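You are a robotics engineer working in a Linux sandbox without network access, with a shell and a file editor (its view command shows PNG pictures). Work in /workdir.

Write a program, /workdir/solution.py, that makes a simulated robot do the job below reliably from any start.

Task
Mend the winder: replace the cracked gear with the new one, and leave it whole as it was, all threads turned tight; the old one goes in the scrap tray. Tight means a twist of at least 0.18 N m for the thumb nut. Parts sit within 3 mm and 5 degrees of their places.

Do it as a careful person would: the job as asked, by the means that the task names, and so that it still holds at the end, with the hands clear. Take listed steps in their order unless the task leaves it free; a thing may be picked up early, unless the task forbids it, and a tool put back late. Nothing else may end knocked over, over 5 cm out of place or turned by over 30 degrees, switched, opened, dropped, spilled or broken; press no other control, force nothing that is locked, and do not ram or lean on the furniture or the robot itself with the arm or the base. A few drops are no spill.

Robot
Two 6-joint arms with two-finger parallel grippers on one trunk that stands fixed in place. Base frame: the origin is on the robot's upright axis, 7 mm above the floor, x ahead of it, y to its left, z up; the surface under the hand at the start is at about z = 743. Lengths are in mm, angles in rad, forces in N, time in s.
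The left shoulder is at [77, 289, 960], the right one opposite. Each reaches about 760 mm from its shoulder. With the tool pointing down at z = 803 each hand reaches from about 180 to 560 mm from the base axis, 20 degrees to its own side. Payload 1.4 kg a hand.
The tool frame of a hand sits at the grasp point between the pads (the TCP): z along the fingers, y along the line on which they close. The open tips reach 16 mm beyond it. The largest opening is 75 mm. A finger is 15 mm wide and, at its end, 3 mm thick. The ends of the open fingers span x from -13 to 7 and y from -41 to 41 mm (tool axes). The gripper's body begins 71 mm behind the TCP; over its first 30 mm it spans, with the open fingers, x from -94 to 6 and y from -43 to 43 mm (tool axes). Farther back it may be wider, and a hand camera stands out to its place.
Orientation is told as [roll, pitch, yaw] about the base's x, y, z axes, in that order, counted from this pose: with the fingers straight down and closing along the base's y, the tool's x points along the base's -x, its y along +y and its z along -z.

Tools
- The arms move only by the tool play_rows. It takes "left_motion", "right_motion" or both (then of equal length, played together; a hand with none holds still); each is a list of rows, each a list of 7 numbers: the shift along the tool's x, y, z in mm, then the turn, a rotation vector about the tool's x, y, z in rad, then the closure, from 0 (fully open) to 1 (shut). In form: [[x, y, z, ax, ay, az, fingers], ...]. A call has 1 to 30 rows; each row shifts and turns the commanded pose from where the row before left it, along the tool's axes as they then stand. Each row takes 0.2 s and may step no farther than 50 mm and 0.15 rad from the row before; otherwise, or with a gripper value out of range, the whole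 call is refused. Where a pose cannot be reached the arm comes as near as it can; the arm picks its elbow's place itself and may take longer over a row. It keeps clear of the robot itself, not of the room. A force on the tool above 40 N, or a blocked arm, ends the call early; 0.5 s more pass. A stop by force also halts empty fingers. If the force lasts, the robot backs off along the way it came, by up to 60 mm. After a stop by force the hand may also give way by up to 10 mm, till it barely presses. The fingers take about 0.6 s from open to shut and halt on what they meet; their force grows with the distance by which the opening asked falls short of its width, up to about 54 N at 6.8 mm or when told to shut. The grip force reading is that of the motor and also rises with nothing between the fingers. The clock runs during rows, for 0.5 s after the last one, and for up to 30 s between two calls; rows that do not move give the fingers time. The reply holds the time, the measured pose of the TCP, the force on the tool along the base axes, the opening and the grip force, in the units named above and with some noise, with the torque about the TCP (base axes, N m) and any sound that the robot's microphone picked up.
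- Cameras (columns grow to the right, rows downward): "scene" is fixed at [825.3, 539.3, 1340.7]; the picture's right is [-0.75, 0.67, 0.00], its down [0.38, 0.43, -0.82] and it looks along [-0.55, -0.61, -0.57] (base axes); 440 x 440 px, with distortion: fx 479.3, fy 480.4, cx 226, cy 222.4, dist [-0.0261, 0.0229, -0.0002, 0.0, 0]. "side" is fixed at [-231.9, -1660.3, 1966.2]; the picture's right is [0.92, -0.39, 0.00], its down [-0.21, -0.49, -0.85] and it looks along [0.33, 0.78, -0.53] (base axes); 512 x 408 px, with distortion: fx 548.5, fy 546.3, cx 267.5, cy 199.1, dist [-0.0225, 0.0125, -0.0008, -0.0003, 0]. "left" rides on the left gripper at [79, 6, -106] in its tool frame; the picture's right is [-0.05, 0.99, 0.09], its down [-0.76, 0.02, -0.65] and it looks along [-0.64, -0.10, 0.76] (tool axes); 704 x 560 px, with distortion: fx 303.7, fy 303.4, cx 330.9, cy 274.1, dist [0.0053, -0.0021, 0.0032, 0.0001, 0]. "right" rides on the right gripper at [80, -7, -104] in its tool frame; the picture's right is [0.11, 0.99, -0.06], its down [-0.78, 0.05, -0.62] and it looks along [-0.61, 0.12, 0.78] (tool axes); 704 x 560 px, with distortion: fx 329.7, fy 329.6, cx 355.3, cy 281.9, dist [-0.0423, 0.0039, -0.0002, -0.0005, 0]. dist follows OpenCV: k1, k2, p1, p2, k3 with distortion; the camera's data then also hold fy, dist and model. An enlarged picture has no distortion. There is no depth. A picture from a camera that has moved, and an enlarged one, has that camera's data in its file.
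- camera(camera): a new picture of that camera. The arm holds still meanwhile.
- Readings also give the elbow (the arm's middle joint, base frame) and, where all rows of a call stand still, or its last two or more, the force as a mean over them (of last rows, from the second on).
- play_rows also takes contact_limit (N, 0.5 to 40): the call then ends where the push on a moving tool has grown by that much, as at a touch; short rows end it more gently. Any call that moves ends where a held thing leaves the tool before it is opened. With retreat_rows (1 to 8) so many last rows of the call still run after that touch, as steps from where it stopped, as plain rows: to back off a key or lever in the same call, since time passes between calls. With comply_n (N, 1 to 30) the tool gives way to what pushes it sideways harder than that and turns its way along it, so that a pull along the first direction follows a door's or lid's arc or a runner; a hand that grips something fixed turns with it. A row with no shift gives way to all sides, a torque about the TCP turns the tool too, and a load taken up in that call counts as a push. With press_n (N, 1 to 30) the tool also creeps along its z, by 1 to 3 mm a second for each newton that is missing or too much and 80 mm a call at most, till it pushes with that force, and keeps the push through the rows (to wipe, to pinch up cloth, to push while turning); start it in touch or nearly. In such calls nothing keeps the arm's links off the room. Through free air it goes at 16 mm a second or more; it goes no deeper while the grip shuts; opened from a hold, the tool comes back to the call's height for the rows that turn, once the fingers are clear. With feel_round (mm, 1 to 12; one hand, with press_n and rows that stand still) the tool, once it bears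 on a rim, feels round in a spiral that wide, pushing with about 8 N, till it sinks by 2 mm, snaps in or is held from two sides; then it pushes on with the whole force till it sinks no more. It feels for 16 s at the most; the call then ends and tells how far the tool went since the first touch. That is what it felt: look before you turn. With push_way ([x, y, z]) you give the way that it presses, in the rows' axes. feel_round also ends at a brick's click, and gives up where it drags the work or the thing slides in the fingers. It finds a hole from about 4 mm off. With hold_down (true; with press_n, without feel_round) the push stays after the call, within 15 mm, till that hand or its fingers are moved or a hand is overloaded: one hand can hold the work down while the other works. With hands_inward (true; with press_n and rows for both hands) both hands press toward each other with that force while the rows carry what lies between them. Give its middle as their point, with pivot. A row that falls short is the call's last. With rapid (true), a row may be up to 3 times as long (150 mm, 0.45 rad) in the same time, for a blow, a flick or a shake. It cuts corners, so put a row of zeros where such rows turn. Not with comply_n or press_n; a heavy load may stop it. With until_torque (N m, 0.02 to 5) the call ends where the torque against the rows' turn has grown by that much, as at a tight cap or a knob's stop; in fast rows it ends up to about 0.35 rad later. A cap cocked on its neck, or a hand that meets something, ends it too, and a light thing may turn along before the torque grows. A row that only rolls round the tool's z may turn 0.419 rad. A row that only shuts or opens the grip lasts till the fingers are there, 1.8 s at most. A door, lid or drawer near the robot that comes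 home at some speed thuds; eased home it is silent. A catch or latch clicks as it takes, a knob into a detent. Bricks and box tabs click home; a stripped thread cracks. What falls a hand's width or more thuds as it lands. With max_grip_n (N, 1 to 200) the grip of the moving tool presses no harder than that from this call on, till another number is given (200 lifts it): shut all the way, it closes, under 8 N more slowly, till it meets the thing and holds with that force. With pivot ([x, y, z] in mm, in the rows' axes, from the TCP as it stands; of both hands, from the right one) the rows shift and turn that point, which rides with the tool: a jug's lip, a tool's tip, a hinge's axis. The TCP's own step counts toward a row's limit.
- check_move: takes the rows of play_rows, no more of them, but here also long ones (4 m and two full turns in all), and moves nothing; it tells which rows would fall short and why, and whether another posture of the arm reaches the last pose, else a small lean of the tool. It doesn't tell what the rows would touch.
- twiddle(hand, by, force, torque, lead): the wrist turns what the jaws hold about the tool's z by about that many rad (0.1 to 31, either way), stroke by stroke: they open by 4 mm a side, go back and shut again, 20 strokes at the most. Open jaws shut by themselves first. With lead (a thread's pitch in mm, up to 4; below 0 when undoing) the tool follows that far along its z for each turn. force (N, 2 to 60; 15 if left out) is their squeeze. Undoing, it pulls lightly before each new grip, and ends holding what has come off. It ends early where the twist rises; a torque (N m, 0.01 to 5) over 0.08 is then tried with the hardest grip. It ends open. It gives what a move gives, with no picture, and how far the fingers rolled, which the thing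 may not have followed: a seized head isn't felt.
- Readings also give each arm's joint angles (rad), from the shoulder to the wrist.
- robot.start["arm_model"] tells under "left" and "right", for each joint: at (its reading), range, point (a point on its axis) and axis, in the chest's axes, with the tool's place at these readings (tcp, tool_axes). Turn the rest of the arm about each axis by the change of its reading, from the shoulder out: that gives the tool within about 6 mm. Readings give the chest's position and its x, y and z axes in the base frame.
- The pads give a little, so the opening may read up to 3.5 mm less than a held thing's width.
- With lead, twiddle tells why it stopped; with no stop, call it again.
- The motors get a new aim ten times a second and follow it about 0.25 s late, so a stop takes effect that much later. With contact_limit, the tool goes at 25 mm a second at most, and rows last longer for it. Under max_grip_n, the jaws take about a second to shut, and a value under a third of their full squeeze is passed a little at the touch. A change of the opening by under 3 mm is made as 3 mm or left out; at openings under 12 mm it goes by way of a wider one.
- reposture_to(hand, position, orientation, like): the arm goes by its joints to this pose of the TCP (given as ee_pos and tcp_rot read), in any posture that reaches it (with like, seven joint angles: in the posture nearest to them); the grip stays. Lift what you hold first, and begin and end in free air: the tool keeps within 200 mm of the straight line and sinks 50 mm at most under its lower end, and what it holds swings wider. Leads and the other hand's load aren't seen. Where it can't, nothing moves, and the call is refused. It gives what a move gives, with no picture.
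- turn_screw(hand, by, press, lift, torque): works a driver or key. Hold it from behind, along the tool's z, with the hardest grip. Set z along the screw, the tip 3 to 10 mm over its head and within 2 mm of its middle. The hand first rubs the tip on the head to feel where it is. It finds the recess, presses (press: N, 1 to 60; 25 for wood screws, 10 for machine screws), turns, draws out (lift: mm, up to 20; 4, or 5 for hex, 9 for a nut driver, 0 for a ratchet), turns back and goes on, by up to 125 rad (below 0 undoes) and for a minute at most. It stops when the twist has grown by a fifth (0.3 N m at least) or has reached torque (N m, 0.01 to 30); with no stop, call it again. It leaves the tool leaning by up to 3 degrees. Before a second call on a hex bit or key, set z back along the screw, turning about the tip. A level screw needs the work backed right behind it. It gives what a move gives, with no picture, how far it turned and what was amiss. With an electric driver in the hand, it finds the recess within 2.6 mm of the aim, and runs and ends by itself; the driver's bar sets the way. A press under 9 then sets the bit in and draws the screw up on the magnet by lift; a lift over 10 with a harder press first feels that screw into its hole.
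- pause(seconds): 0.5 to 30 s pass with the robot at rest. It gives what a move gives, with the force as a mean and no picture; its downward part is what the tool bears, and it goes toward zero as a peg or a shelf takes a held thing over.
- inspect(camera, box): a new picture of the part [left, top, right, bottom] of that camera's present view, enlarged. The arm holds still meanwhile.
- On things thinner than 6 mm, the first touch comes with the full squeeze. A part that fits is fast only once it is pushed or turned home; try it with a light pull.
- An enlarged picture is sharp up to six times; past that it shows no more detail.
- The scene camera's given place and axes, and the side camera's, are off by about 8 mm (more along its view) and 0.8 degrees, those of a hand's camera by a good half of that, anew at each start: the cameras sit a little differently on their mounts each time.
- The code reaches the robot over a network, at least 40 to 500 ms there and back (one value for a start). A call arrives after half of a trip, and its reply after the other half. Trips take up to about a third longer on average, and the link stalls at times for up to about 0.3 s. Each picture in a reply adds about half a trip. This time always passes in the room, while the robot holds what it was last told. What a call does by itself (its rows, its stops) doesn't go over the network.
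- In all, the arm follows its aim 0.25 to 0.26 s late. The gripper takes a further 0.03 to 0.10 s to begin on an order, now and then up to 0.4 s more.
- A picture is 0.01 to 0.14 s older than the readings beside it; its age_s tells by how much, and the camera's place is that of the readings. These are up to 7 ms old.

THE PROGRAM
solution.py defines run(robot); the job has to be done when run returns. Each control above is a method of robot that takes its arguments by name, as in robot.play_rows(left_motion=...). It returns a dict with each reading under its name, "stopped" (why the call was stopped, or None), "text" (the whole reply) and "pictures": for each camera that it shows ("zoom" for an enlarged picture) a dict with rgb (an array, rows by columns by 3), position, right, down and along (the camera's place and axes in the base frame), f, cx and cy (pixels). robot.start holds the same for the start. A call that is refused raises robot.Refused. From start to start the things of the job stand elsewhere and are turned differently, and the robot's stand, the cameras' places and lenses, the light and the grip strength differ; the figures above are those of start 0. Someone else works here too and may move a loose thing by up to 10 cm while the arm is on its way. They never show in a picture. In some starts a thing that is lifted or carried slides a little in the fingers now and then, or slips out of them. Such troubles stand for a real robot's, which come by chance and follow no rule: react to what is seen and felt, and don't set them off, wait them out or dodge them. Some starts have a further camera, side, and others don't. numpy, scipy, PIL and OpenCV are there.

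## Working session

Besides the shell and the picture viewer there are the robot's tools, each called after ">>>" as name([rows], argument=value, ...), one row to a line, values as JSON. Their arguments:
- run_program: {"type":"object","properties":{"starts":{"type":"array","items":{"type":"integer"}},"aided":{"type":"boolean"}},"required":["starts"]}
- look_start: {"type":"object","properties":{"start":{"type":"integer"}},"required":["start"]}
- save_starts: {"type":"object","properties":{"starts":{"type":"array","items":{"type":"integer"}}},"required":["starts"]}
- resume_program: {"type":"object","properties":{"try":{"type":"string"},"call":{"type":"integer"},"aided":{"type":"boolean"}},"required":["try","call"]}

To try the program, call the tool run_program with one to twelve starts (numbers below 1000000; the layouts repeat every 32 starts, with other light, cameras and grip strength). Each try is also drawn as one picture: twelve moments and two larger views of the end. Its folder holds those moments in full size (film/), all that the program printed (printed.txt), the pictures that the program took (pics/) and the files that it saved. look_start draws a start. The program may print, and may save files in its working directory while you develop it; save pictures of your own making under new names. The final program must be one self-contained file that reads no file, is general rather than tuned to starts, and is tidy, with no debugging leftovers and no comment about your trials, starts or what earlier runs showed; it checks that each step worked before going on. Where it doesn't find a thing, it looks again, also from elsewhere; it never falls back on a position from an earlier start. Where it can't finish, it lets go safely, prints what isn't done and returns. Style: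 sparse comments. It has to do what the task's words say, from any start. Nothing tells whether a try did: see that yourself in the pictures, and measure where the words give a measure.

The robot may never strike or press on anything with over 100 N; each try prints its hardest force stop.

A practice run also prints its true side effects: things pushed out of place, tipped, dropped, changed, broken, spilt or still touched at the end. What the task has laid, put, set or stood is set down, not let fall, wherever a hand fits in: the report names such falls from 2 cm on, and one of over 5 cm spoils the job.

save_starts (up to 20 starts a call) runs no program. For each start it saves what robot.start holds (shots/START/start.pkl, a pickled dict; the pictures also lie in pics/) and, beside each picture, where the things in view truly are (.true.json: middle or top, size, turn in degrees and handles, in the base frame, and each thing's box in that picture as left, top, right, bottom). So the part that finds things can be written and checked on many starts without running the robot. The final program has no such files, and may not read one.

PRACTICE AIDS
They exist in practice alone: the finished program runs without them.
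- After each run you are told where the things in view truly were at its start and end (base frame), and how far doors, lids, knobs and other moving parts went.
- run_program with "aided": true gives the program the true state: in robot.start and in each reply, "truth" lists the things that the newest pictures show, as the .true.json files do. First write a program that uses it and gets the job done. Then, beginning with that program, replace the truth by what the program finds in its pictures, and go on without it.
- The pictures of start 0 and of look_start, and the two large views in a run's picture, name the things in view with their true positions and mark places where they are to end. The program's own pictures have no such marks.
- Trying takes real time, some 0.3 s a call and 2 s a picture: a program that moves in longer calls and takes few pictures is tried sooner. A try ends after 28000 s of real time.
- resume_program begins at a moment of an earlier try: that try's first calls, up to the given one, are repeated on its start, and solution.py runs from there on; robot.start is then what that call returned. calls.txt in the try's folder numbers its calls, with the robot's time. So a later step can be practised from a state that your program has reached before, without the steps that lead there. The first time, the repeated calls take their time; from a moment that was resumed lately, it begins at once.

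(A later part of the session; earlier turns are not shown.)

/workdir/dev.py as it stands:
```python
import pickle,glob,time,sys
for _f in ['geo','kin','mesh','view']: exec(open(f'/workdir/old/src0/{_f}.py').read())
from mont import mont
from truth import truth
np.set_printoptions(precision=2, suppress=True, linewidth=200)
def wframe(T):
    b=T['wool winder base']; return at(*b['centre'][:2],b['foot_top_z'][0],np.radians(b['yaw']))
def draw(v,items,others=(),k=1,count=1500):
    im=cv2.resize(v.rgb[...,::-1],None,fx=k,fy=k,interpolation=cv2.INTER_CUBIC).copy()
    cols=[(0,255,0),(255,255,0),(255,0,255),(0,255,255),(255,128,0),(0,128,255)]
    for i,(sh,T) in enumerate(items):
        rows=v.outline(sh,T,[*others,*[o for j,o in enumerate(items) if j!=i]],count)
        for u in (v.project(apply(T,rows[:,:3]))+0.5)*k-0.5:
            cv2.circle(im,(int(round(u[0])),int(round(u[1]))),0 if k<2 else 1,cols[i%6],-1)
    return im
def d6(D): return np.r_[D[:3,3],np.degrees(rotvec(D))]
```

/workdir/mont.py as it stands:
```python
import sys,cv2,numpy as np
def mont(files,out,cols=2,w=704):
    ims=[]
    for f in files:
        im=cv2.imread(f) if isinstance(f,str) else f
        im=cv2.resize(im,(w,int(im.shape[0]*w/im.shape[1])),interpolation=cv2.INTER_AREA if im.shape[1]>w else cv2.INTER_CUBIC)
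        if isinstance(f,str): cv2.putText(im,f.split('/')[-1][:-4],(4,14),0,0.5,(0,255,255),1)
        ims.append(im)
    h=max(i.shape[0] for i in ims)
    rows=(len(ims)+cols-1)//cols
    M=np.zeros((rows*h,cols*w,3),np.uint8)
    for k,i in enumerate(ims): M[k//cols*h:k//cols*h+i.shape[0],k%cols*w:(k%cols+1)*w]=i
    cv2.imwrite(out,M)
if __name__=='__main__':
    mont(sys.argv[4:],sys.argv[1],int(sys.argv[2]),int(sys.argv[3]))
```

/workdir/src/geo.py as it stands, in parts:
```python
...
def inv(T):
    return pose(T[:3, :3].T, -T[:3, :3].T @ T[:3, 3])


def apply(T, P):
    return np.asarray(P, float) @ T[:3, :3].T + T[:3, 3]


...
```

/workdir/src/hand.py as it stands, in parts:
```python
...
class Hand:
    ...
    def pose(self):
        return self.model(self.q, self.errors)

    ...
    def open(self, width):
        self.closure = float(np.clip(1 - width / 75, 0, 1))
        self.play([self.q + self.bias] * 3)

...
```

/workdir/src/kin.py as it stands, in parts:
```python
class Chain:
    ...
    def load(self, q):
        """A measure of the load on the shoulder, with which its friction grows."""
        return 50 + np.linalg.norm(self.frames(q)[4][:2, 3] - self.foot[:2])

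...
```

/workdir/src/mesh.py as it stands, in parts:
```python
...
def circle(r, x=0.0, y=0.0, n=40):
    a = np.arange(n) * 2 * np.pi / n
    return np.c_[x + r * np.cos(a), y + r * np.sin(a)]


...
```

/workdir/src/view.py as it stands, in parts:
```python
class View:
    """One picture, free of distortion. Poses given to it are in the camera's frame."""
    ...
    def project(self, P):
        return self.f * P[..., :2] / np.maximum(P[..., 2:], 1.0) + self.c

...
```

View /tmp/m.png

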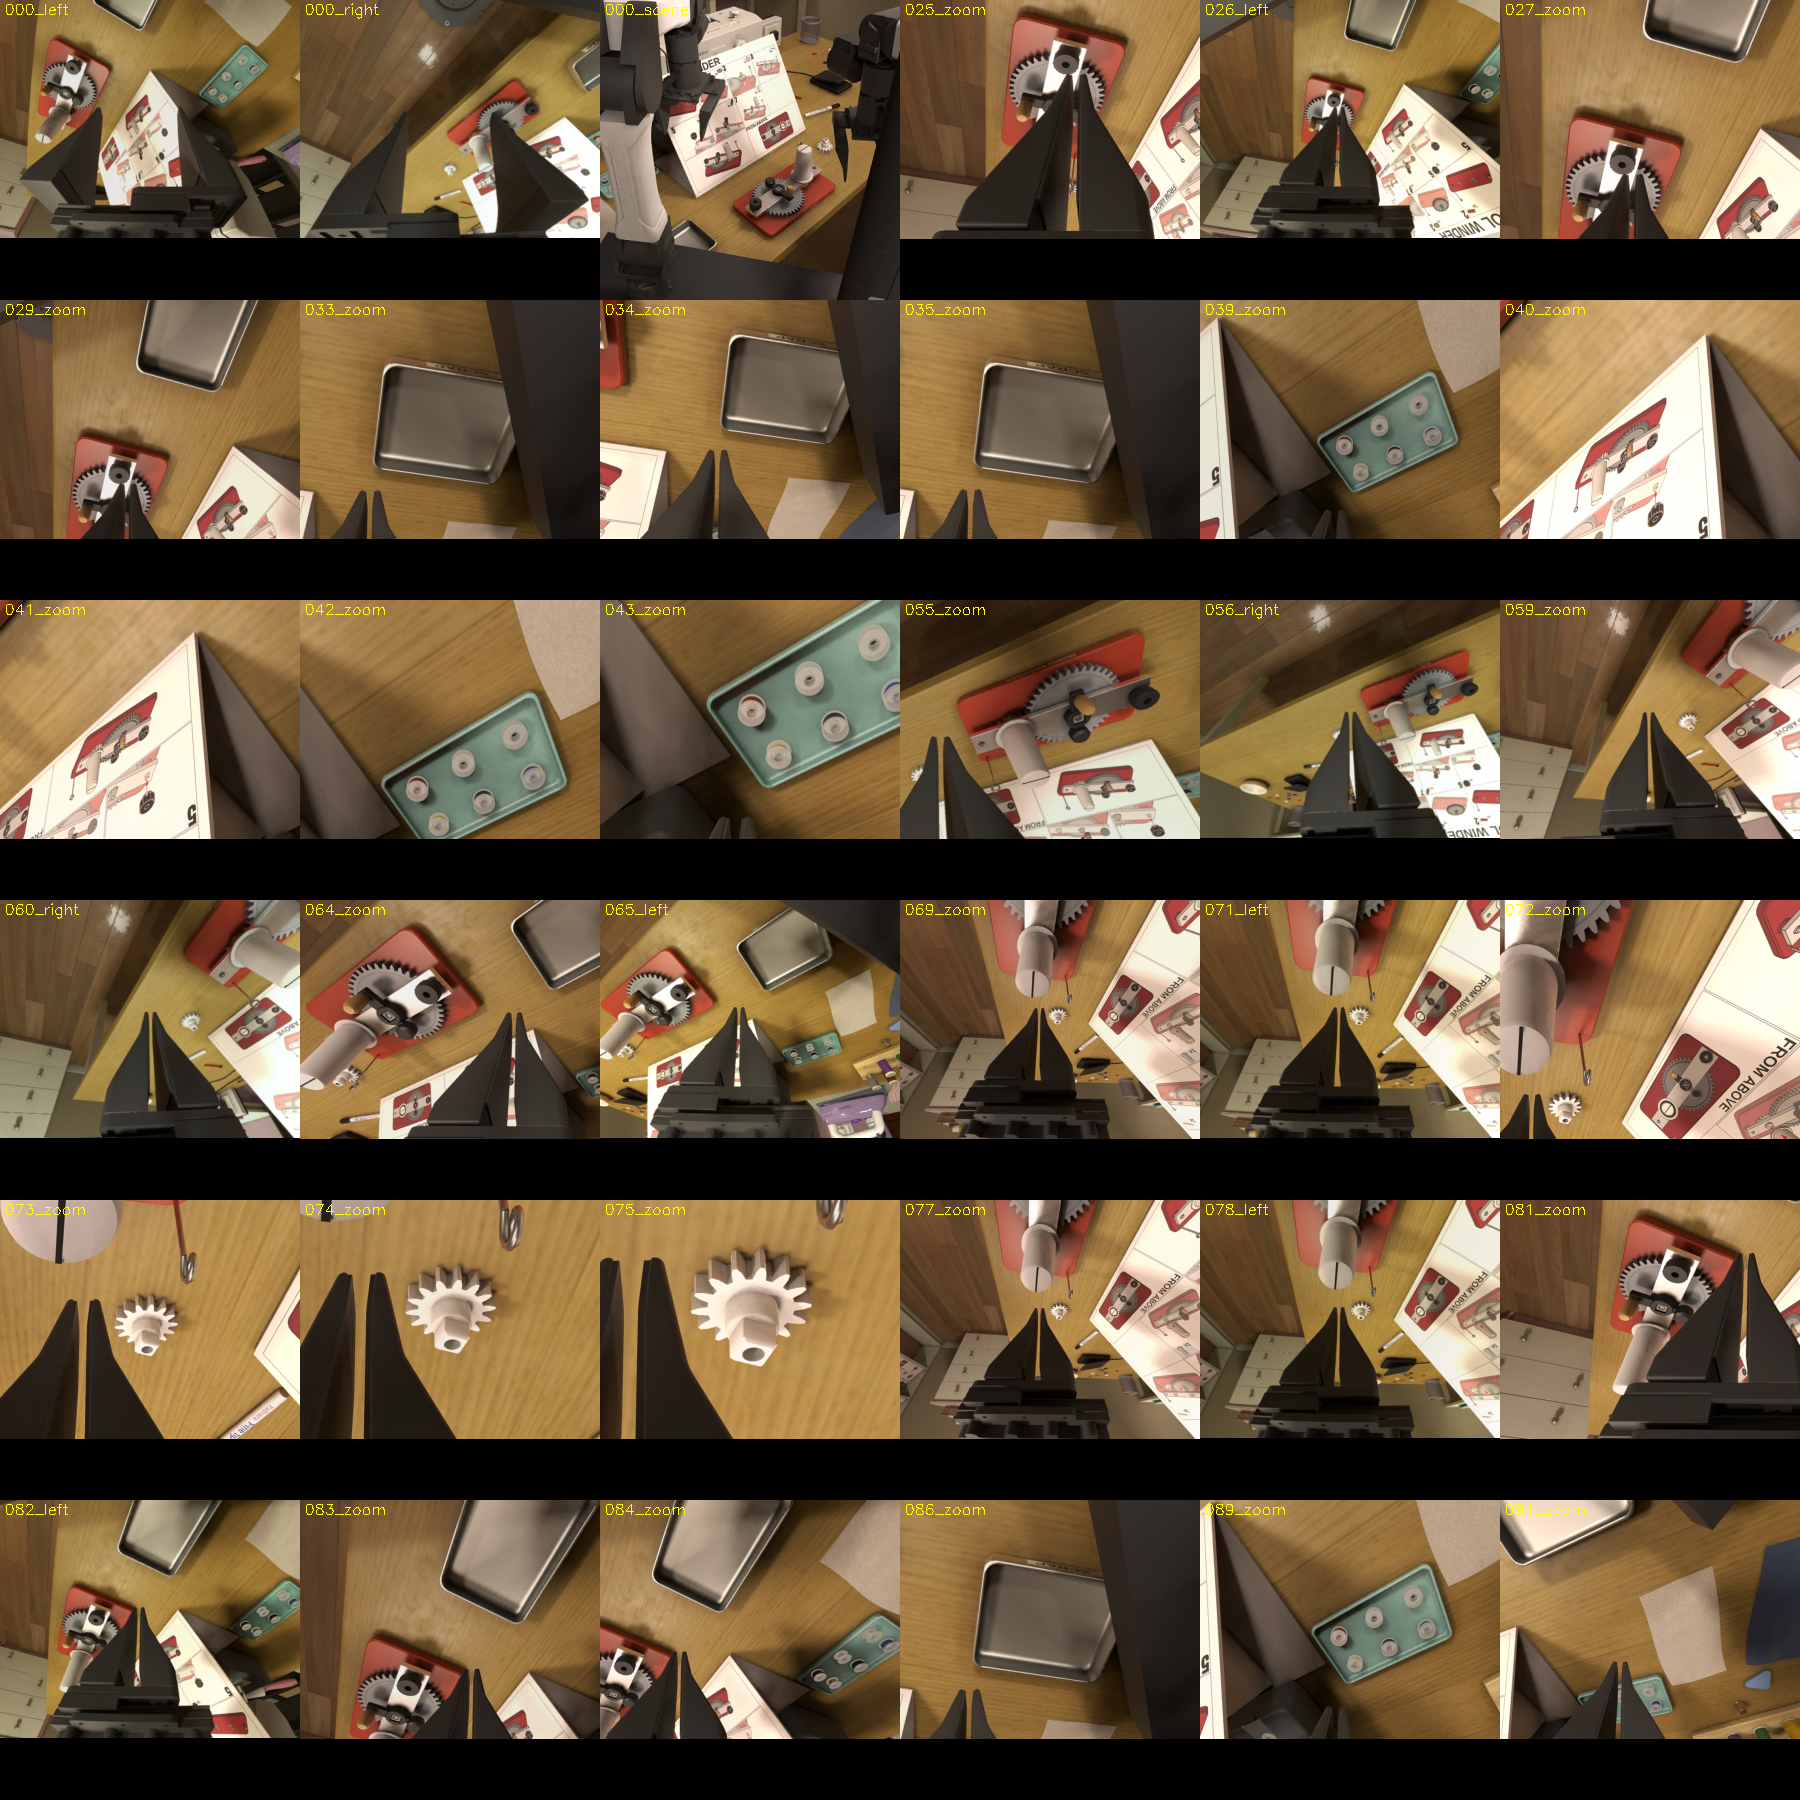

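```bash
cd /workdir && cat src/view.py src/shapes.py src/dev.py; cat exp/full.py build.sh
```

```text
class View:
    """One picture, free of distortion. Poses given to it are in the camera's frame."""

    def __init__(self, pic):
        rgb = np.ascontiguousarray(pic["rgb"], dtype=np.uint8)
        self.f, self.c = float(pic["f"]), np.array([pic["cx"], pic["cy"]], float)
        if pic.get("dist") is not None:
            K = np.array([[self.f, 0, self.c[0]], [0, pic["fy"], self.c[1]], [0, 0, 1]])
            plain = K.copy()
            plain[1, 1] = self.f
            dist = np.array(pic["dist"], float)
            maps = cv2.initUndistortRectifyMap(K, dist, None, plain, rgb.shape[1::-1], cv2.CV_32F)
            rgb = cv2.remap(rgb, *maps, cv2.INTER_LINEAR, borderMode=cv2.BORDER_REPLICATE)
        self.size = np.array(rgb.shape[1::-1])
        self.smooth = cv2.GaussianBlur(rgb.astype(np.float32), (0, 0), 0.9)
        axes = np.array([pic["right"], pic["down"], pic["along"]], float).T
        self.pose = pose(rot(rotvec(axes)), pic["position"])
        self.maps, self.free = {}, np.ones(rgb.shape[:2], np.float32)

    def warmth(self):
        """The same view with wood bright and all that is grey or white dark, whatever the shading."""
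        twin, (red, _, blue) = copy(self), np.moveaxis(self.smooth, 2, 0)
        twin.smooth, twin.maps = np.dstack([80 + 300 * (red - blue) / (red + blue + 20)] * 3), {}
        return twin

    def project(self, P):
        return self.f * P[..., :2] / np.maximum(P[..., 2:], 1.0) + self.c

    def colours(self, uv):
        uv = np.asarray(uv, np.float32)
        return cv2.remap(self.smooth, uv[..., 0], uv[..., 1], cv2.INTER_LINEAR, borderMode=cv2.BORDER_REPLICATE)

    def blank(self, items):
        """Leaves what these shapes cover out of all searches."""
        free = np.ones_like(self.free)
        for P in [apply(T, solid.edges[:, 0]) for shape, T in items for solid in shape if len(solid.faces)]:
            if P[:, 2].min() > 10:
                cv2.fillConvexPoly(free, cv2.convexHull(self.project(P).astype(np.int32)), 0)
        self.maps, self.free = {}, self.free * cv2.erode(free, np.ones((9, 9)))

    def outline(self, shape, T, others=(), count=500, border=3):
        """Points on the visible edges of a shape: place, direction, outward side and contrast's sign."""
        eye = inv(T)[:3, 3]
        drawn = [s for s in shape if s.drawn]
        E = np.concatenate([s.edges for s in drawn])
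        facing = np.einsum("ijk,ik->ij", E[:, 2:], eye - E[:, 0]) > 0
        rim = facing[:, 0] != facing[:, 1]
        tone = np.concatenate([np.full(len(s.edges), s.tone) for s in drawn]) * rim
        sharp = np.concatenate([s.sharp for s in drawn])
        ends = apply(T, E[:, :2])
        index = np.flatnonzero((rim | sharp & facing.any(1)) & (ends[..., 2].min(1) > 15))
        if not len(index):
            return np.zeros((0, 12))
        uv = self.project(ends[index])
        length = np.minimum(np.linalg.norm(uv[:, 1] - uv[:, 0], axis=1), 4000)
        total = np.cumsum(length)
        s = np.arange(1.0, total[-1], max(2.0, total[-1] / (12 * count)))
        k = np.searchsorted(total, s)
        part, k = 1 - (total[k] - s) / length[k], index[k]
        P = E[k, 0] + part[:, None] * (E[k, 1] - E[k, 0])
        rows = np.c_[P, unit(E[k, 1] - E[k, 0]), unit(E[k, 2] + E[k, 3]), tone[k], k, part]
        uv = self.project(apply(T, P))
        rows = rows[np.all((uv > border) & (uv < self.size - 1 - border), 1)]
        rows = rows[np.unique(np.linspace(0, len(rows) - 1, min(len(rows), 2 * count)).astype(int))]
        for solids, S in [*others, (shape, T)]:
            D = inv(S) @ T
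            origin, Q = apply(D, eye), apply(D, rows[:, :3])
            seen = np.ones(len(rows), bool)
            for solid in solids:
                seen[seen] = ~solid.hides(origin, Q[seen])
            rows = rows[seen]
        return rows

    def normals(self, rows, T):
        P = apply(T, rows[:, :3])
        uv = self.project(P)
        t = unit(self.project(P + 0.1 * rows[:, 3:6] @ T[:3, :3].T) - uv)
        n = np.c_[-t[:, 1], t[:, 0]]
        out = self.project(P + 0.1 * rows[:, 6:9] @ T[:3, :3].T) - uv
        return uv, n * np.where(np.sum(n * out, 1) < 0, -1, 1)[:, None]

    def crossings(self, uv, n, tone, reach):
        """The strongest picture edges along each normal: offsets in pixels and weights."""
        s = np.arange(-reach - 2, reach + 3)
        t = np.c_[n[:, 1], -n[:, 0]]
        lines = [self.colours((uv + d * t)[:, None] + s[None, :, None] * n[:, None]) for d in (-2, 0, 2)]
        line = sum(lines) / 3
        slope = (line[:, 2:] - line[:, :-2]) / 2
        g = np.linalg.norm(slope, axis=2)
        askew = np.linalg.norm(lines[2] - lines[0], axis=2)[:, 2:-2] / 4
        a, b, c = g[:, :-2], g[:, 1:-1], g[:, 2:]
        peak = (b >= a) & (b > c) & (b > 1.8 * askew)
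        offset = s[2:-2] + 0.5 * (a - c) / np.minimum(a - 2 * b + c, -1e-6) * peak
        faint = 1.5 + 0.02 * line[:, 2:-2].mean(2)
        weight = peak * b ** 2 / (b ** 2 + faint ** 2) * (b > 0.5 * faint)
        weight *= np.where(tone[:, None] * slope[:, 1:-1].sum(2) > 0, 0.2, 1)
        best = np.argsort(-weight, 1)[:, :5]
        return np.take_along_axis(offset, best, 1), np.take_along_axis(weight, best, 1)

    def edge_maps(self, scale):
        """Nearness to picture edges, for twelve directions, at a coarser scale."""
        if scale not in self.maps:
            small = cv2.resize(self.smooth, None, fx=1 / scale, fy=1 / scale, interpolation=cv2.INTER_AREA)
            gx, gy = cv2.Scharr(small, -1, 1, 0) / 32, cv2.Scharr(small, -1, 0, 1) / 32
            xx, yy, xy = (gx * gx).sum(2), (gy * gy).sum(2), (gx * gy).sum(2)
            angle, g = 0.5 * np.arctan2(2 * xy, xx - yy), np.hypot(xx - yy, 2 * xy)
            strength = g / (g + (2.5 + 0.03 * small.mean(2)) ** 2 + 0.5 * cv2.dilate(g, np.ones((3, 3))))
            strength *= cv2.resize(self.free, g.shape[::-1])
            maps = []
            for k in range(12):
                m = cv2.GaussianBlur(1.5 * strength * np.cos(angle - k * np.pi / 12) ** 12, (0, 0), 0.8)
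                maps.append((m - 0.7 * cv2.blur(m, (11, 11))).astype(np.float32))
            self.maps[scale] = np.array(maps)
        return self.maps[scale]

    def slide(self, items, reach, hiders=(), scale=3, count=120):
        """Best match of shapes shifted together by up to reach pixels: its score and the shift in space."""
        found = []
        for shape, T in items:
            rows = self.outline(shape, T, [*hiders, *[o for o in items if o[0] is not shape]], count, -reach // 2)
            found.append(np.column_stack([*self.normals(rows, T), apply(T, rows[:, :3])]))
        found = np.concatenate(found)
        if len(found) < 12:
            return 0.0, np.eye(4)
        maps = self.edge_maps(scale)
        bins = np.round(np.arctan2(found[:, 3], found[:, 2]) * 12 / np.pi).astype(int) % 12
        r = int(np.ceil(reach / scale))
        votes = np.zeros((2 * r + 1, 2 * r + 1), np.float32)
        for k, (u, v) in zip(bins, np.round((found[:, :2] + 0.5) / scale - 0.5).astype(int) - r):
            patch = maps[k, max(v, 0):max(v + 2 * r + 1, 0), max(u, 0):max(u + 2 * r + 1, 0)]
            votes[max(-v, 0):, max(-u, 0):][:patch.shape[0], :patch.shape[1]] += patch
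        votes *= 1 - 0.15 * np.add.outer(*[np.linspace(-1, 1, 2 * r + 1) ** 2] * 2)
        v, u = np.unravel_index(votes.argmax(), votes.shape)
        a = found[:, 4:].mean(0)
        b = np.r_[(self.project(a) + scale * np.array([u - r, v - r]) - self.c) / self.f, 1]
        return float(votes.max() / (len(found) + 20)), pose(p=b * a[2] - a)


class Guess:
    """A shape's pose in the camera's frame, to be refined. Slack is its spread about the prior."""

    def __init__(self, shape, T, slack, prior=None, about=(0, 0, 0)):
        self.shape, self.pose, self.slack = shape, T, np.array(slack, float)
        self.prior = T if prior is None else prior
        self.about = pose(p=about)
        self.score, self.count, self.sides = 0.0, 0, np.zeros((2, 8))

    def rate(self, hits, uv, normal):
        outward = normal * np.sign(np.sum(normal * (uv - uv.mean(0)), 1, keepdims=True))
        facing = np.maximum(outward @ circle(1, n=8).T, 0) ** 2
        self.score, self.sides = float(hits.mean()), np.array([hits @ facing, facing.sum(0)])

    def weakest(self, unseen):
        """The score of the side that fits worst; a side out of sight counts as given."""
        return float(np.min((self.sides[0] + 3 * unseen * self.score) / (self.sides[1] + 3)))

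    def offset(self):
        return gap(self.pose @ self.about, self.prior @ self.about)


def refine(view, guesses, axes, hiders=(), sway=(1e-5,) * 6, pivot=np.zeros(3), reaches=(12, 6, 3), count=200):
    """Fits the guesses to the picture's edges. Slacks count along the given axes; sway is the slack of
    them all together, about the pivot. Returns how they moved together, and how surely."""
    n = 6 * len(guesses)
    turn = np.kron(np.eye(2), axes)
    stiff = block_diag(*[turn @ np.diag(1 / np.square(s)) @ turn.T for s in [*[g.slack for g in guesses], sway]])
    scene = np.eye(4)
    for reach in reaches:
        found = []
        for i, g in enumerate(guesses):
            rows = view.outline(g.shape, g.pose, [*hiders, *[(o.shape, o.pose) for o in guesses if o is not g]], count)
            g.score, g.count, g.sides = 0.0, len(rows), np.zeros((2, 8))
            if len(rows) > 3:
                uv, normal = view.normals(rows, g.pose)
                found.append((i, g, rows, uv, normal, *view.crossings(uv, normal, rows[:, 9], reach)))
        for width in np.geomspace(reach / 2, reach / 4, 5):
            H = stiff.copy()
            b = -stiff @ np.concatenate([g.offset() for g in guesses] + [gap(scene @ pose(p=pivot), pose(p=pivot))])
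            for i, g, rows, uv, normal, offset, weight in found:
                Q = apply(g.pose, rows[:, :3])
                r = offset - np.sum((view.project(Q) - uv) * normal, 1)[:, None]
                w = weight ** 2 * np.exp(-0.5 * (r / width) ** 2)
                w /= (w.sum(1, keepdims=True) + 0.2) * (3 * width) ** 2
                d = view.f / Q[:, 2:] * np.c_[normal, -np.sum(normal * Q[:, :2], 1) / Q[:, 2]]
                J = np.c_[d, np.cross(Q - (g.pose @ g.about)[:3, 3], d), d, np.cross(Q - pivot, d)]
                k = np.r_[6 * i:6 * i + 6, n:n + 6]
                H[np.ix_(k, k)] += J.T @ (J * w.sum(1)[:, None])
                b[k] += J.T @ (w * r).sum(1)
                g.rate((weight * np.exp(-0.5 * (r / 1.3) ** 2)).max(1), uv, normal)
            step = np.linalg.solve(H, b)
            shift = nudge(np.eye(4), step[n:], pivot)
            scene = shift @ scene
            for g, own in zip(guesses, step[:n].reshape(-1, 6)):
                g.pose, g.prior = shift @ nudge(g.pose, own, (g.pose @ g.about)[:3, 3]), shift @ g.prior
    return scene, np.sqrt(np.diag(turn.T @ np.linalg.inv(H)[n:, n:] @ turn))


WHEEL_X, GEAR_X, STUD_X, PIN_X = -27.0, 55.0, -102.0, 104.0
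TRAY_FLOOR = 4.0
SMALL_FLANK = [(17.2, 2.6), (21.0, 2.0), (23.7, 0.8)]


def drive_hub():
    return [lathe((10.5, 10), (10.5, 21.8)), Solid((square(6.9), 21.8), (square(6.9), 31.7), (square(5.95), 33)),
            lathe((4.25, 33))]


def base_shape():
    plate = Solid((rounded(120, 68, 15.5), 3), (rounded(120, 68, 15.5), 16), (rounded(118, 66, 13.5), 18))
    pillars = [lathe((8.5, 18), (8.5, 33), x=x) for x in (STUD_X, PIN_X)]
    washers = [lathe((8, 18), (8, 20), x=GEAR_X)]
    axles = [lathe((3.9, 20), (3.9, 50.5), (2.9, 52), x=x) for x in (WHEEL_X, GEAR_X)]
    pin = lathe((4.6, 33), (4.6, 41.5), (3.3, 44.6), x=PIN_X)
    stud = lathe((3.95, 33), (3.95, 47.5), (2.8, 49.7), x=STUD_X)
    guide = [lathe((1.4, 18), (1.4, 78), x=106, y=54), lathe((7, 78), (7, 91), x=106, y=54, drawn=False)]
    return [plate, *pillars, *washers, *axles, pin, stud, *guide]


def wheel_shape():
    return [prism(toothed(40, [(56.3, 2.65), (60.0, 2.08), (62.8, 0.9)]), 0, 10), *drive_hub()]


def gear_shape():
    return [prism(toothed(14, SMALL_FLANK, 0.5), 0, 10), *drive_hub()]


def bridge_shape():
    holes = [lathe((r, 8), x=x) for x, r in ((WHEEL_X, 11.2), (GEAR_X, 11.2), (STUD_X, 4.6), (PIN_X, 5.3))]
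    face = rect(-116, 116, -19, 19)
    # Its sides mirror what lies beside them, so only the top is looked for.
    return [Solid((face, 8)), *holes, prism(face, 0, 8, drawn=False), Solid((rect(-110, 110, 0, 0.1), 4), drawn=False)]


def cone_shape():
    slit = prism(rect(-16, 16, -0.8, 0.8), 87.8, 88.4, tone=-1, creased=False)
    return [lathe((28.1, 0), (28.1, 4)), lathe((22, 4), (17.6, 84), (16.1, 87.2)), slit]


def crank_shape():
    return [lathe((15, 0), (15, 12), (14, 13), tone=-1), prism(rect(-7, 7, -41.7, 29), 3.5, 11.7, tone=-1),
            lathe((12, 4), (12, 17), (9, 20), y=29, tone=-1), Solid((square(7.35), 13)),
            lathe((6, 12), (8, 19.7), (8, 36), (5.5, 40), y=-34)]


def nut_shape():
    return [lathe((9, 0), (9, 8.5), tone=-1), lathe((14, 8.5), (14, 18.5), (13.2, 20), tone=-1, creased=False),
            lathe((13.2, 20)), lathe((4.35, 20))]


def tray_shape():
    rim = prism(rounded(64.5, 49.5, 10), 27, 27.2, tone=-1, creased=False)
    rim.faces = rim.faces[:0]
    walls = [rect(-63, -61, -44, 44), rect(61, 63, -44, 44), rect(-59, 59, -48, -46), rect(-59, 59, 46, 48)]
    floor = prism(rounded(62, 47, 9), 0, TRAY_FLOOR - 1, drawn=False)
    return [rim, floor, *[prism(wall, 0, 26, drawn=False) for wall in walls]]


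def finger_shape(opening):
    levels = [(-61, -89, 3.7, 29.3), (-36, -55, 2.2, 17.7), (-11.6, -30.8, 0.75, 7.8), (16, -7.2, 0.1, 2.95)]
    fingers = [Solid(*[(rect(back, 5.1, *sorted(s * (opening / 2 + np.array([inner, outer])))), z)
                       for z, back, inner, outer in levels], tone=-1, creased=False) for s in (1, -1)]
    return [*fingers, prism(rect(-120, 8, -90, 90), -100, -54, drawn=False)]


def leaflet_shape():
    return [prism(rect(-217, 217, y - 8, 193), 0, 1.95 * y) for y in range(3, 136, 6)]


def leaflet_rim(beyond):
    along, up = np.clip(circle(1.5, n=72), -1, 1).T
    return np.outer(along, (210 + beyond, 0, 0)) + np.outer(148.5 + up * (148.5 + beyond), (0, 0.454, 0.891))


def winder_sketch():
    return [prism(rounded(120, 68, 15.5, 3), 3, 17), lathe((60, 29), (60, 30), x=WHEEL_X),
            prism(rect(-116, 116, -19, 19), 33, 41), lathe((22, 46), (17.5, 128), x=GEAR_X),
            lathe((13.2, 46), (13.2, 61), x=STUD_X)]


import pickle, time, os
np.set_printoptions(precision=2, suppress=True, linewidth=200)
DEG = np.array([1, 1, 1, 57.3, 57.3, 57.3])
LOG = open('log.txt', 'w')
ST = dict(call=0, truth={}, t0=time.time())
def log(*a): print(' '.join(' '.join(map(str, (f"[{ST['call']}]", *a))).split()).replace('[ ', '['), file=LOG, flush=True)
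def d6(D): return np.r_[D[:3, 3], np.degrees(rotvec(D))]
NAMES = {'winder': 'wool winder base', 'bridge': 'gear bridge', 'cone': 'winding cone'}
class Spy:
    def __init__(s, r):
        s.r = r; s.start = r.start; s.Refused = r.Refused; s.note(r.start)
    def note(s, rep):
        for t in rep.get('truth') or []:
            if 'centre' in t: ST['truth'][t['name']] = dict(t, call=ST['call'])
    def __getattr__(s, name):
        def f(**k):
            ST['call'] += 1
            rep = getattr(s.r, name)(**k); s.note(rep); ST['t'] = rep.get('t', ST.get('t'))
            for p in (rep.get('pictures') or {}).values(): ST['pic'] = p
            extra = [l for l in rep['text'].split('\n') if l and not l.startswith(('t:', 'left_', 'right_', 'chest', 'left joints allow', 'right joints allow'))]
            if any('left the tool' in l for l in extra): log('SLIP', ST['t'])
            if extra and name not in ('inspect', 'camera'): log('   TEXT', name, extra)
            return rep
        return f
def true_pose(name):
    t = ST['truth'][NAMES.get(name, name)]
    return at(*t['centre'][:2], t['foot_top_z'][0], np.radians(t['yaw']))
def rel_str(job, thing, old=False):
    P = inv(job.base.pose) @ thing.pose
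    s = f"{P[:3, 3].round(1)} y{np.degrees(yaw_of(P)):.1f} t{np.degrees(tilt_of(P)):.1f}"
    t = ST['truth'].get(NAMES.get(thing.name, thing.name))
    if t and (old or t['call'] == ST['call']) and 'wool winder base' in ST['truth']:
        Q = inv(true_pose('winder')) @ true_pose(thing.name) @ at(y=-97 * (thing.name == 'leaflet')) if thing is not job.base else true_pose('winder')
        s += f" TRUE {Q[:3, 3].round().astype(int)} y{np.degrees(yaw_of(Q)):.0f} t{t['tilt']}"
    return s
def pstr(T): return f"{T[:3, 3].round(1)} yaw {np.degrees(yaw_of(T)):.1f} tilt {np.degrees(tilt_of(T)):.1f}"
def snap(job, hand, tag=''):
    with open('snaps.pkl', 'ab') as f:
        pickle.dump(dict(call=ST['call'], tag=tag, side=hand.side, camera=hand.camera, mount=hand.mount, width=float(hand.reading('width')),
                         q=hand.q, errors=hand.errors, cov=hand.cov, held=hand.held and hand.held.name, grip=hand.grip,
                         poses={t.name: t.pose for t in job.known()}, seated=[t.name for t in job.known() if t.seated],
                         flags={t.name: (t.lost, t.askew, t.fallen) for t in job.things}, truth={k: v for k, v in ST['truth'].items()}), f)
def wrap_method(cls, name, after):
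    old = getattr(cls, name)
    def f(self, *a, **k):
        r = old(self, *a, **k); after(self, r, *a, **k); return r
    setattr(cls, name, f)
def _look(self, r, hand, thing, *a, **k):
    snap(self, hand, thing.name)
    log('LOOK', hand.side, thing.name, r, ST.pop('w', ''), ST.pop('m', ''), rel_str(self, thing))
wrap_method(Sight, 'look', _look)
def _mw(self, r, hand, view, point, doubt):
    c = hand.camera
    ST['w'] = f"W {r[0]:.2f} {(gap(c @ inv(r[1]) @ inv(c) @ pose(p=point), pose(p=point)) * DEG).round(1)}"
wrap_method(Sight, 'match_winder', _mw)
def _m(self, r, hand, view, thing, starts, *a, **k): ST['m'] = f"M {r[0]:.2f} {(gap(r[1], starts[0]) * DEG).round(1)}"
wrap_method(Sight, 'match', _m)
def _r(self, r, hand, thing, place): snap(self, hand, 'rec ' + thing.name); log('REC', thing.name, r, apply(inv(self.base.pose), place).round(), ST.pop('m', '')[:6], round(time.time() - ST['t0']))
wrap_method(Search, 'recognise', _r)
def checkpoint(job, tag):
    st = dict(call=ST['call'], truth=ST['truth'], extra={k: v for k, v in job.__dict__.items() if isinstance(v, (np.ndarray, float, int))},
              hands=[{k: (v.name if k == 'held' and v else v) for k, v in h.__dict__.items() if k not in ('robot', 'reply', 'chain', 'lens', 'other')} for h in job.hands],
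              chains=[h.chain.__dict__ for h in job.hands], lens=[dict(f=h.lens.f, cx=h.lens.c[0], cy=h.lens.c[1], right=[1, 0, 0], down=[0, 1, 0], along=[0, 0, 1], position=[0, 0, 0]) for h in job.hands],
              things={t.name: (t.pose, t.seated, t.lost, t.askew, t.fallen) for t in job.things})
    pickle.dump(st, open(f"ck_{ST['call']}.pkl", 'wb')); log('CHECKPOINT', tag, round(time.time() - ST['t0']), ST.get('t'))
def resume(robot):
    import base64, zlib
    st = pickle.loads(zlib.decompress(base64.b64decode(STATE))); ST['call'], ST['truth'] = st['call'], st['truth']
    def init(self, robot, side):
        i = side == 'right'; self.__dict__.update(st['hands'][i]); self.robot, self.reply = robot, robot.start
        self.chain = Chain.__new__(Chain); self.chain.__dict__.update(st['chains'][i]); self.lens = View(dict(st['lens'][i], rgb=np.zeros((560, 704, 3))))
    Hand.__init__ = init
    job = Job(Spy(robot)); job.__dict__.update(st['extra'])
    rep = job.robot.pause(seconds=0.5)
    for t in job.things:
        t.pose, t.seated, t.lost, t.askew, t.fallen = (*st['things'][t.name], False, False)[:5]
        for h in job.hands:
            h.reply = rep
            if h.held == t.name: h.held = t
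    return job
import traceback
def run(robot):
    job = resume(robot) if 'STATE' in globals() else Job(Spy(robot))
    try:
        for k, (name, *step) in enumerate(job.steps()):
            if k < getattr(job, 'done', 0): continue
            job.persist(*step); job.done = k + 1; checkpoint(job, name)
        log('ALL DONE')
    except Exception: log('FAILED', traceback.format_exc()[-500:])
#!/bin/bash
# build.sh            -> final program (log lines stripped);  build.sh exp/x.py -> dev build with that run()
cd /workdir/src
cat geo.py kin.py mesh.py view.py shapes.py hand.py things.py sight.py plan.py search.py job.py > ../solution.py
cd ..
if [ -n "$1" ]; then cat src/dev.py "$@" >> solution.py; else sed -i -E '/^ +log\(/d' solution.py; fi
python3 -m py_compile solution.py && wc -l solution.py
```

```bash
cd /workdir && ls runs/043_start1015/pics/*.png | wc -l; cat runs/043_start1015/printed.txt; ./py mont.py /tmp/m2.png 6 300 $(ls runs/043_start1015/pics/*.png | sort -t/ -k4 -n | tail -24)
```

```text
157
Stopped because there is no room to move the thumb nut. Not done: screw on the thumb nut, put back the crank, put back the cone, check the work.
```

View /tmp/m2.png

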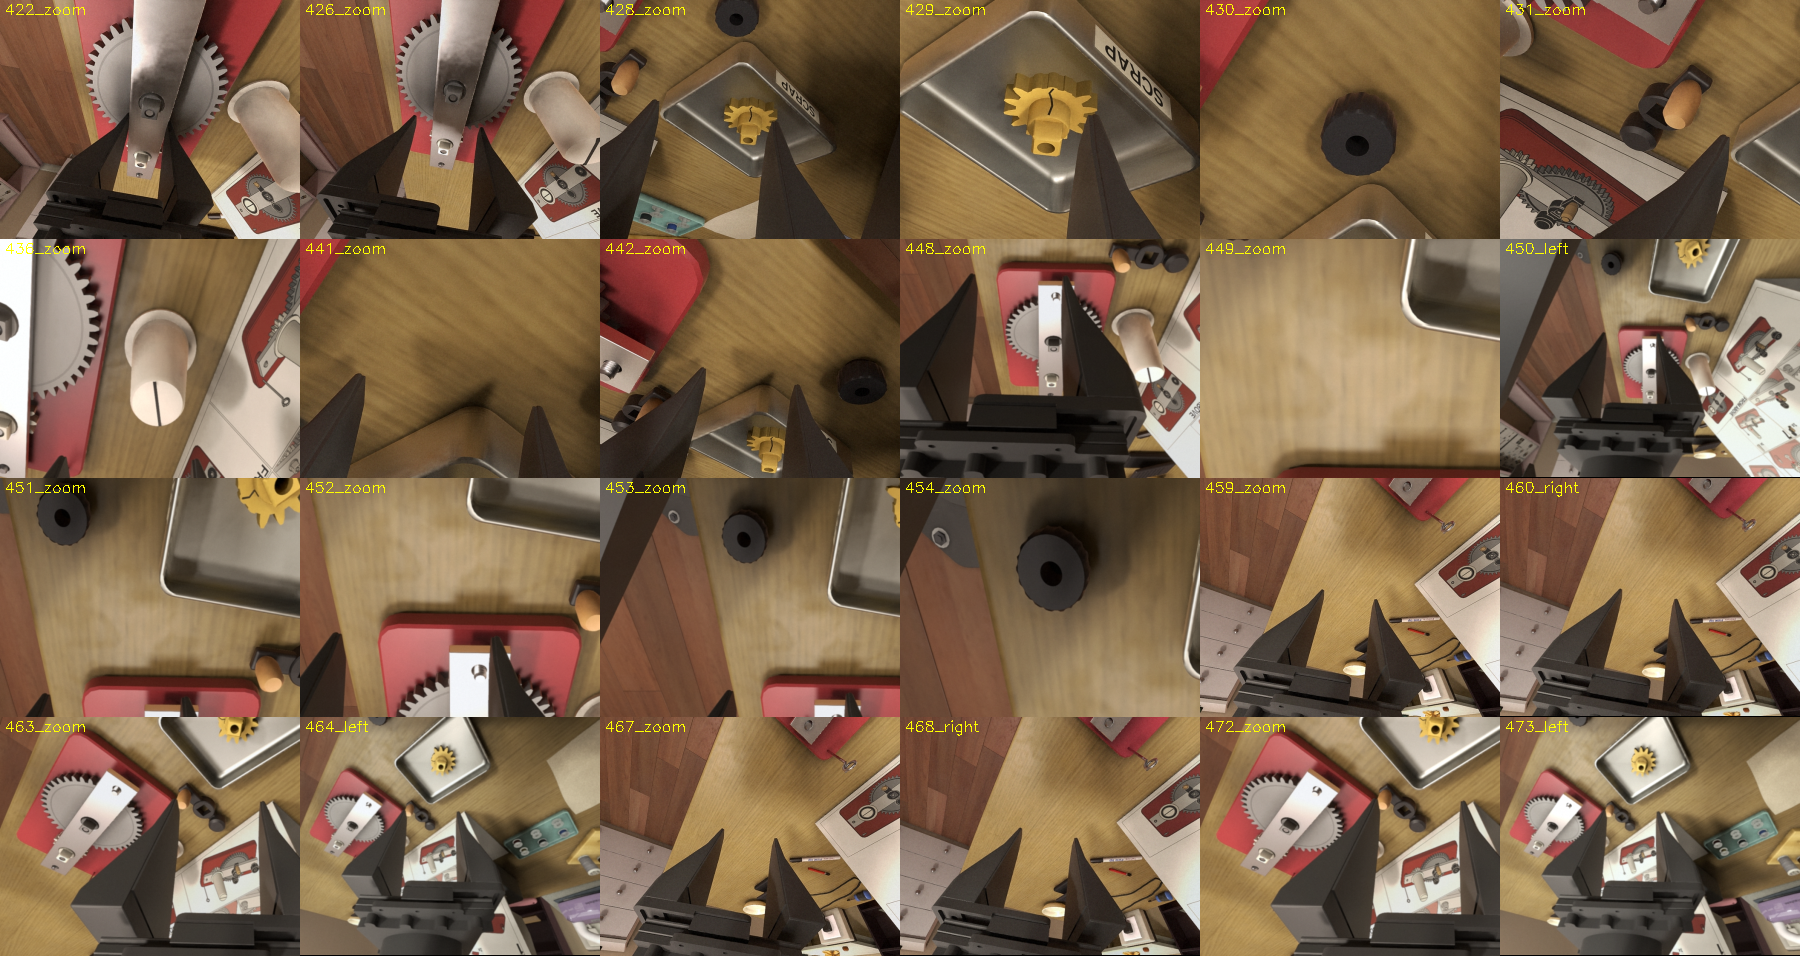

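```bash
cd /workdir && cat src/kin.py | head -70; cat > /tmp/beam.py <<'E'
from lib import *
import json
def lp(f):
    p=json.load(open(f[:-3]+'json'));p['rgb']=np.array(Image.open(f).convert('RGB'));return p
ims=[]
for f in ['043_start1012/pics/033_zoom','043_start1012/pics/065_left','043_start1012/pics/091_zoom','043_start1015/pics/450_left','043_start1012/pics/000_scene','043_start1012/pics/000_side']:
    v=View(lp('runs/'+f+'.png'));eye=inv(v.pose);print(f,v.pose[:3,3])
    im=v.rgb[...,::-1].copy(); im=np.clip(im*1.6,0,255).astype(np.uint8)
    for (x,z,c) in ((135,900,(0,255,0)),(135,870,(255,0,0)),(135,930,(0,0,255)),(135,840,(0,255,255))):
        P=apply(eye,np.linspace((x,-450,z),(x,450,z),91))
        for u,p in zip(v.project(P),P):
            if p[2]>10: cv2.circle(im,(int(u[0]),int(u[1])),2,c,-1)
    ims.append(cv2.resize(im,(600,480)))
cv2.imwrite('/tmp/m.png',np.vstack([np.hstack(ims[:3]),np.hstack(ims[3:])]))
E
./py /tmp/beam.py
```

```text
class Chain:
    """One arm: swing, three bends in an upright plane, wrist roll and spin."""

    def __init__(self, start, side):
        m = start["arm_model"][side]
        used = [i for i, a in enumerate(m["axis"]) if np.any(a)]
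        chest = pose(np.array(start["chest axes"]).T, start["chest position"])
        points = apply(chest, np.array(m["point"])[used])
        axes = unit(np.array(m["axis"])[used] @ chest[:3, :3].T)
        self.foot = np.r_[points[0, :2], points[1, 2]]
        swing = np.arctan2(-axes[1, 0], axes[1, 1])
        plane = inv(at(*self.foot, swing))
        points, axes = apply(plane, points), axes @ plane[:3, :3].T
        tcp = plane @ chest @ pose(rot(rotvec(np.array(m["tool_axes"]).T)), m["tcp"])
        along = np.linalg.lstsq(np.c_[axes[4], -axes[5]], points[5] - points[4], rcond=None)[0]
        wrist = points[4] + along[0] * axes[4]
        pitch = np.arctan2(-tcp[0, 2], -tcp[2, 2])
        self.shoulder = points[1, 0]
        self.upper, self.fore = np.linalg.norm(np.diff(points[1:4], axis=0), axis=1)
        self.drop = rot([0, -pitch, 0]) @ (wrist - points[3]) * [1, 0, 1]
        self.wrist = apply(inv(tcp), wrist)
        self.tip = pose(DOWN) @ pose(p=-self.wrist)
        signs = np.sign([axes[0, 2], *axes[1:4, 1], axes[4] @ rot([0, pitch, 0])[:, 0], -axes[5] @ tcp[:3, 2]])
        spans = np.array(m["range"])[used] - np.array(m["at"])[used, None]
        self.low, self.high = np.sort(self.solve(inv(plane) @ tcp)[:, None] + signs[:, None] * spans).T

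    def frames(self, q):
        links = [at(*self.foot, q[0]), pose(rot([0, q[1], 0]), (self.shoulder, 0, 0)),
                 pose(rot([0, q[2], 0]), (self.upper, 0, 0)), pose(rot([0, q[3], 0]), (self.fore, 0, 0)),
                 pose(rot([q[4], 0, 0]), self.drop), at(yaw=q[5]), self.tip]
        return list(accumulate(links, np.matmul))

    def forward(self, q):
        return self.frames(q)[-1]

    def load(self, q):
        """A measure of the load on the shoulder, with which its friction grows."""
        return 50 + np.linalg.norm(self.frames(q)[4][:2, 3] - self.foot[:2])

    def jacobian(self, q):
        *joints, tip = self.frames(q)
        axes = np.array([T[:3, k] for T, k in zip(joints, (2, 1, 1, 1, 0, 2))])
        return np.c_[np.cross(axes, [tip[:3, 3] - T[:3, 3] for T in joints]), axes].T

    def solve(self, goal, shifts=0):
        """Joint angles for a tool pose, or for each of its shifts; out of reach, the elbow is nearly straight."""
        x, y, z = (apply(goal, self.wrist) - self.foot + shifts).T
        swing, R = np.arctan2(y, x), goal[:3, :3] @ DOWN
        axes = np.multiply.outer(R[0] + 1j * R[1], np.exp(-1j * swing))
        pitch, roll = np.arctan2(axes[2].real, R[2, 2]), np.arcsin(np.clip(-axes[2].imag, -1, 1))
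        span = np.hypot(x, y) - self.shoulder - 1j * z - (self.drop[0] - 1j * self.drop[2]) * np.exp(1j * pitch)
        stretch = (abs(span) ** 2 - self.upper ** 2 - self.fore ** 2) / (2 * self.upper * self.fore)
        bend = np.arccos(np.clip(stretch, -1, 0.965))
        lift = np.angle(span / (self.upper + self.fore * np.exp(1j * bend)))
        return np.array([swing, lift, bend, pitch - lift - bend, roll, np.arctan2(axes[0].imag, axes[1].imag)]).T

    def room(self, q):
        return np.minimum(np.minimum(q - self.low, self.high - q).min(-1), q[..., 2] - 0.34)
043_start1012/pics/033_zoom [ 211.2  194.9 1030.3]
043_start1012/pics/065_left [ 179.9  242.8 1029.9]
043_start1012/pics/091_zoom [ 182.2  384.  1011.6]
043_start1015/pics/450_left [ 205.5  143.5 1005.6]
043_start1012/pics/000_scene [-266.4   64.4 1455.9]
043_start1012/pics/000_side [ -23.9  -58.1 2029.5]
```

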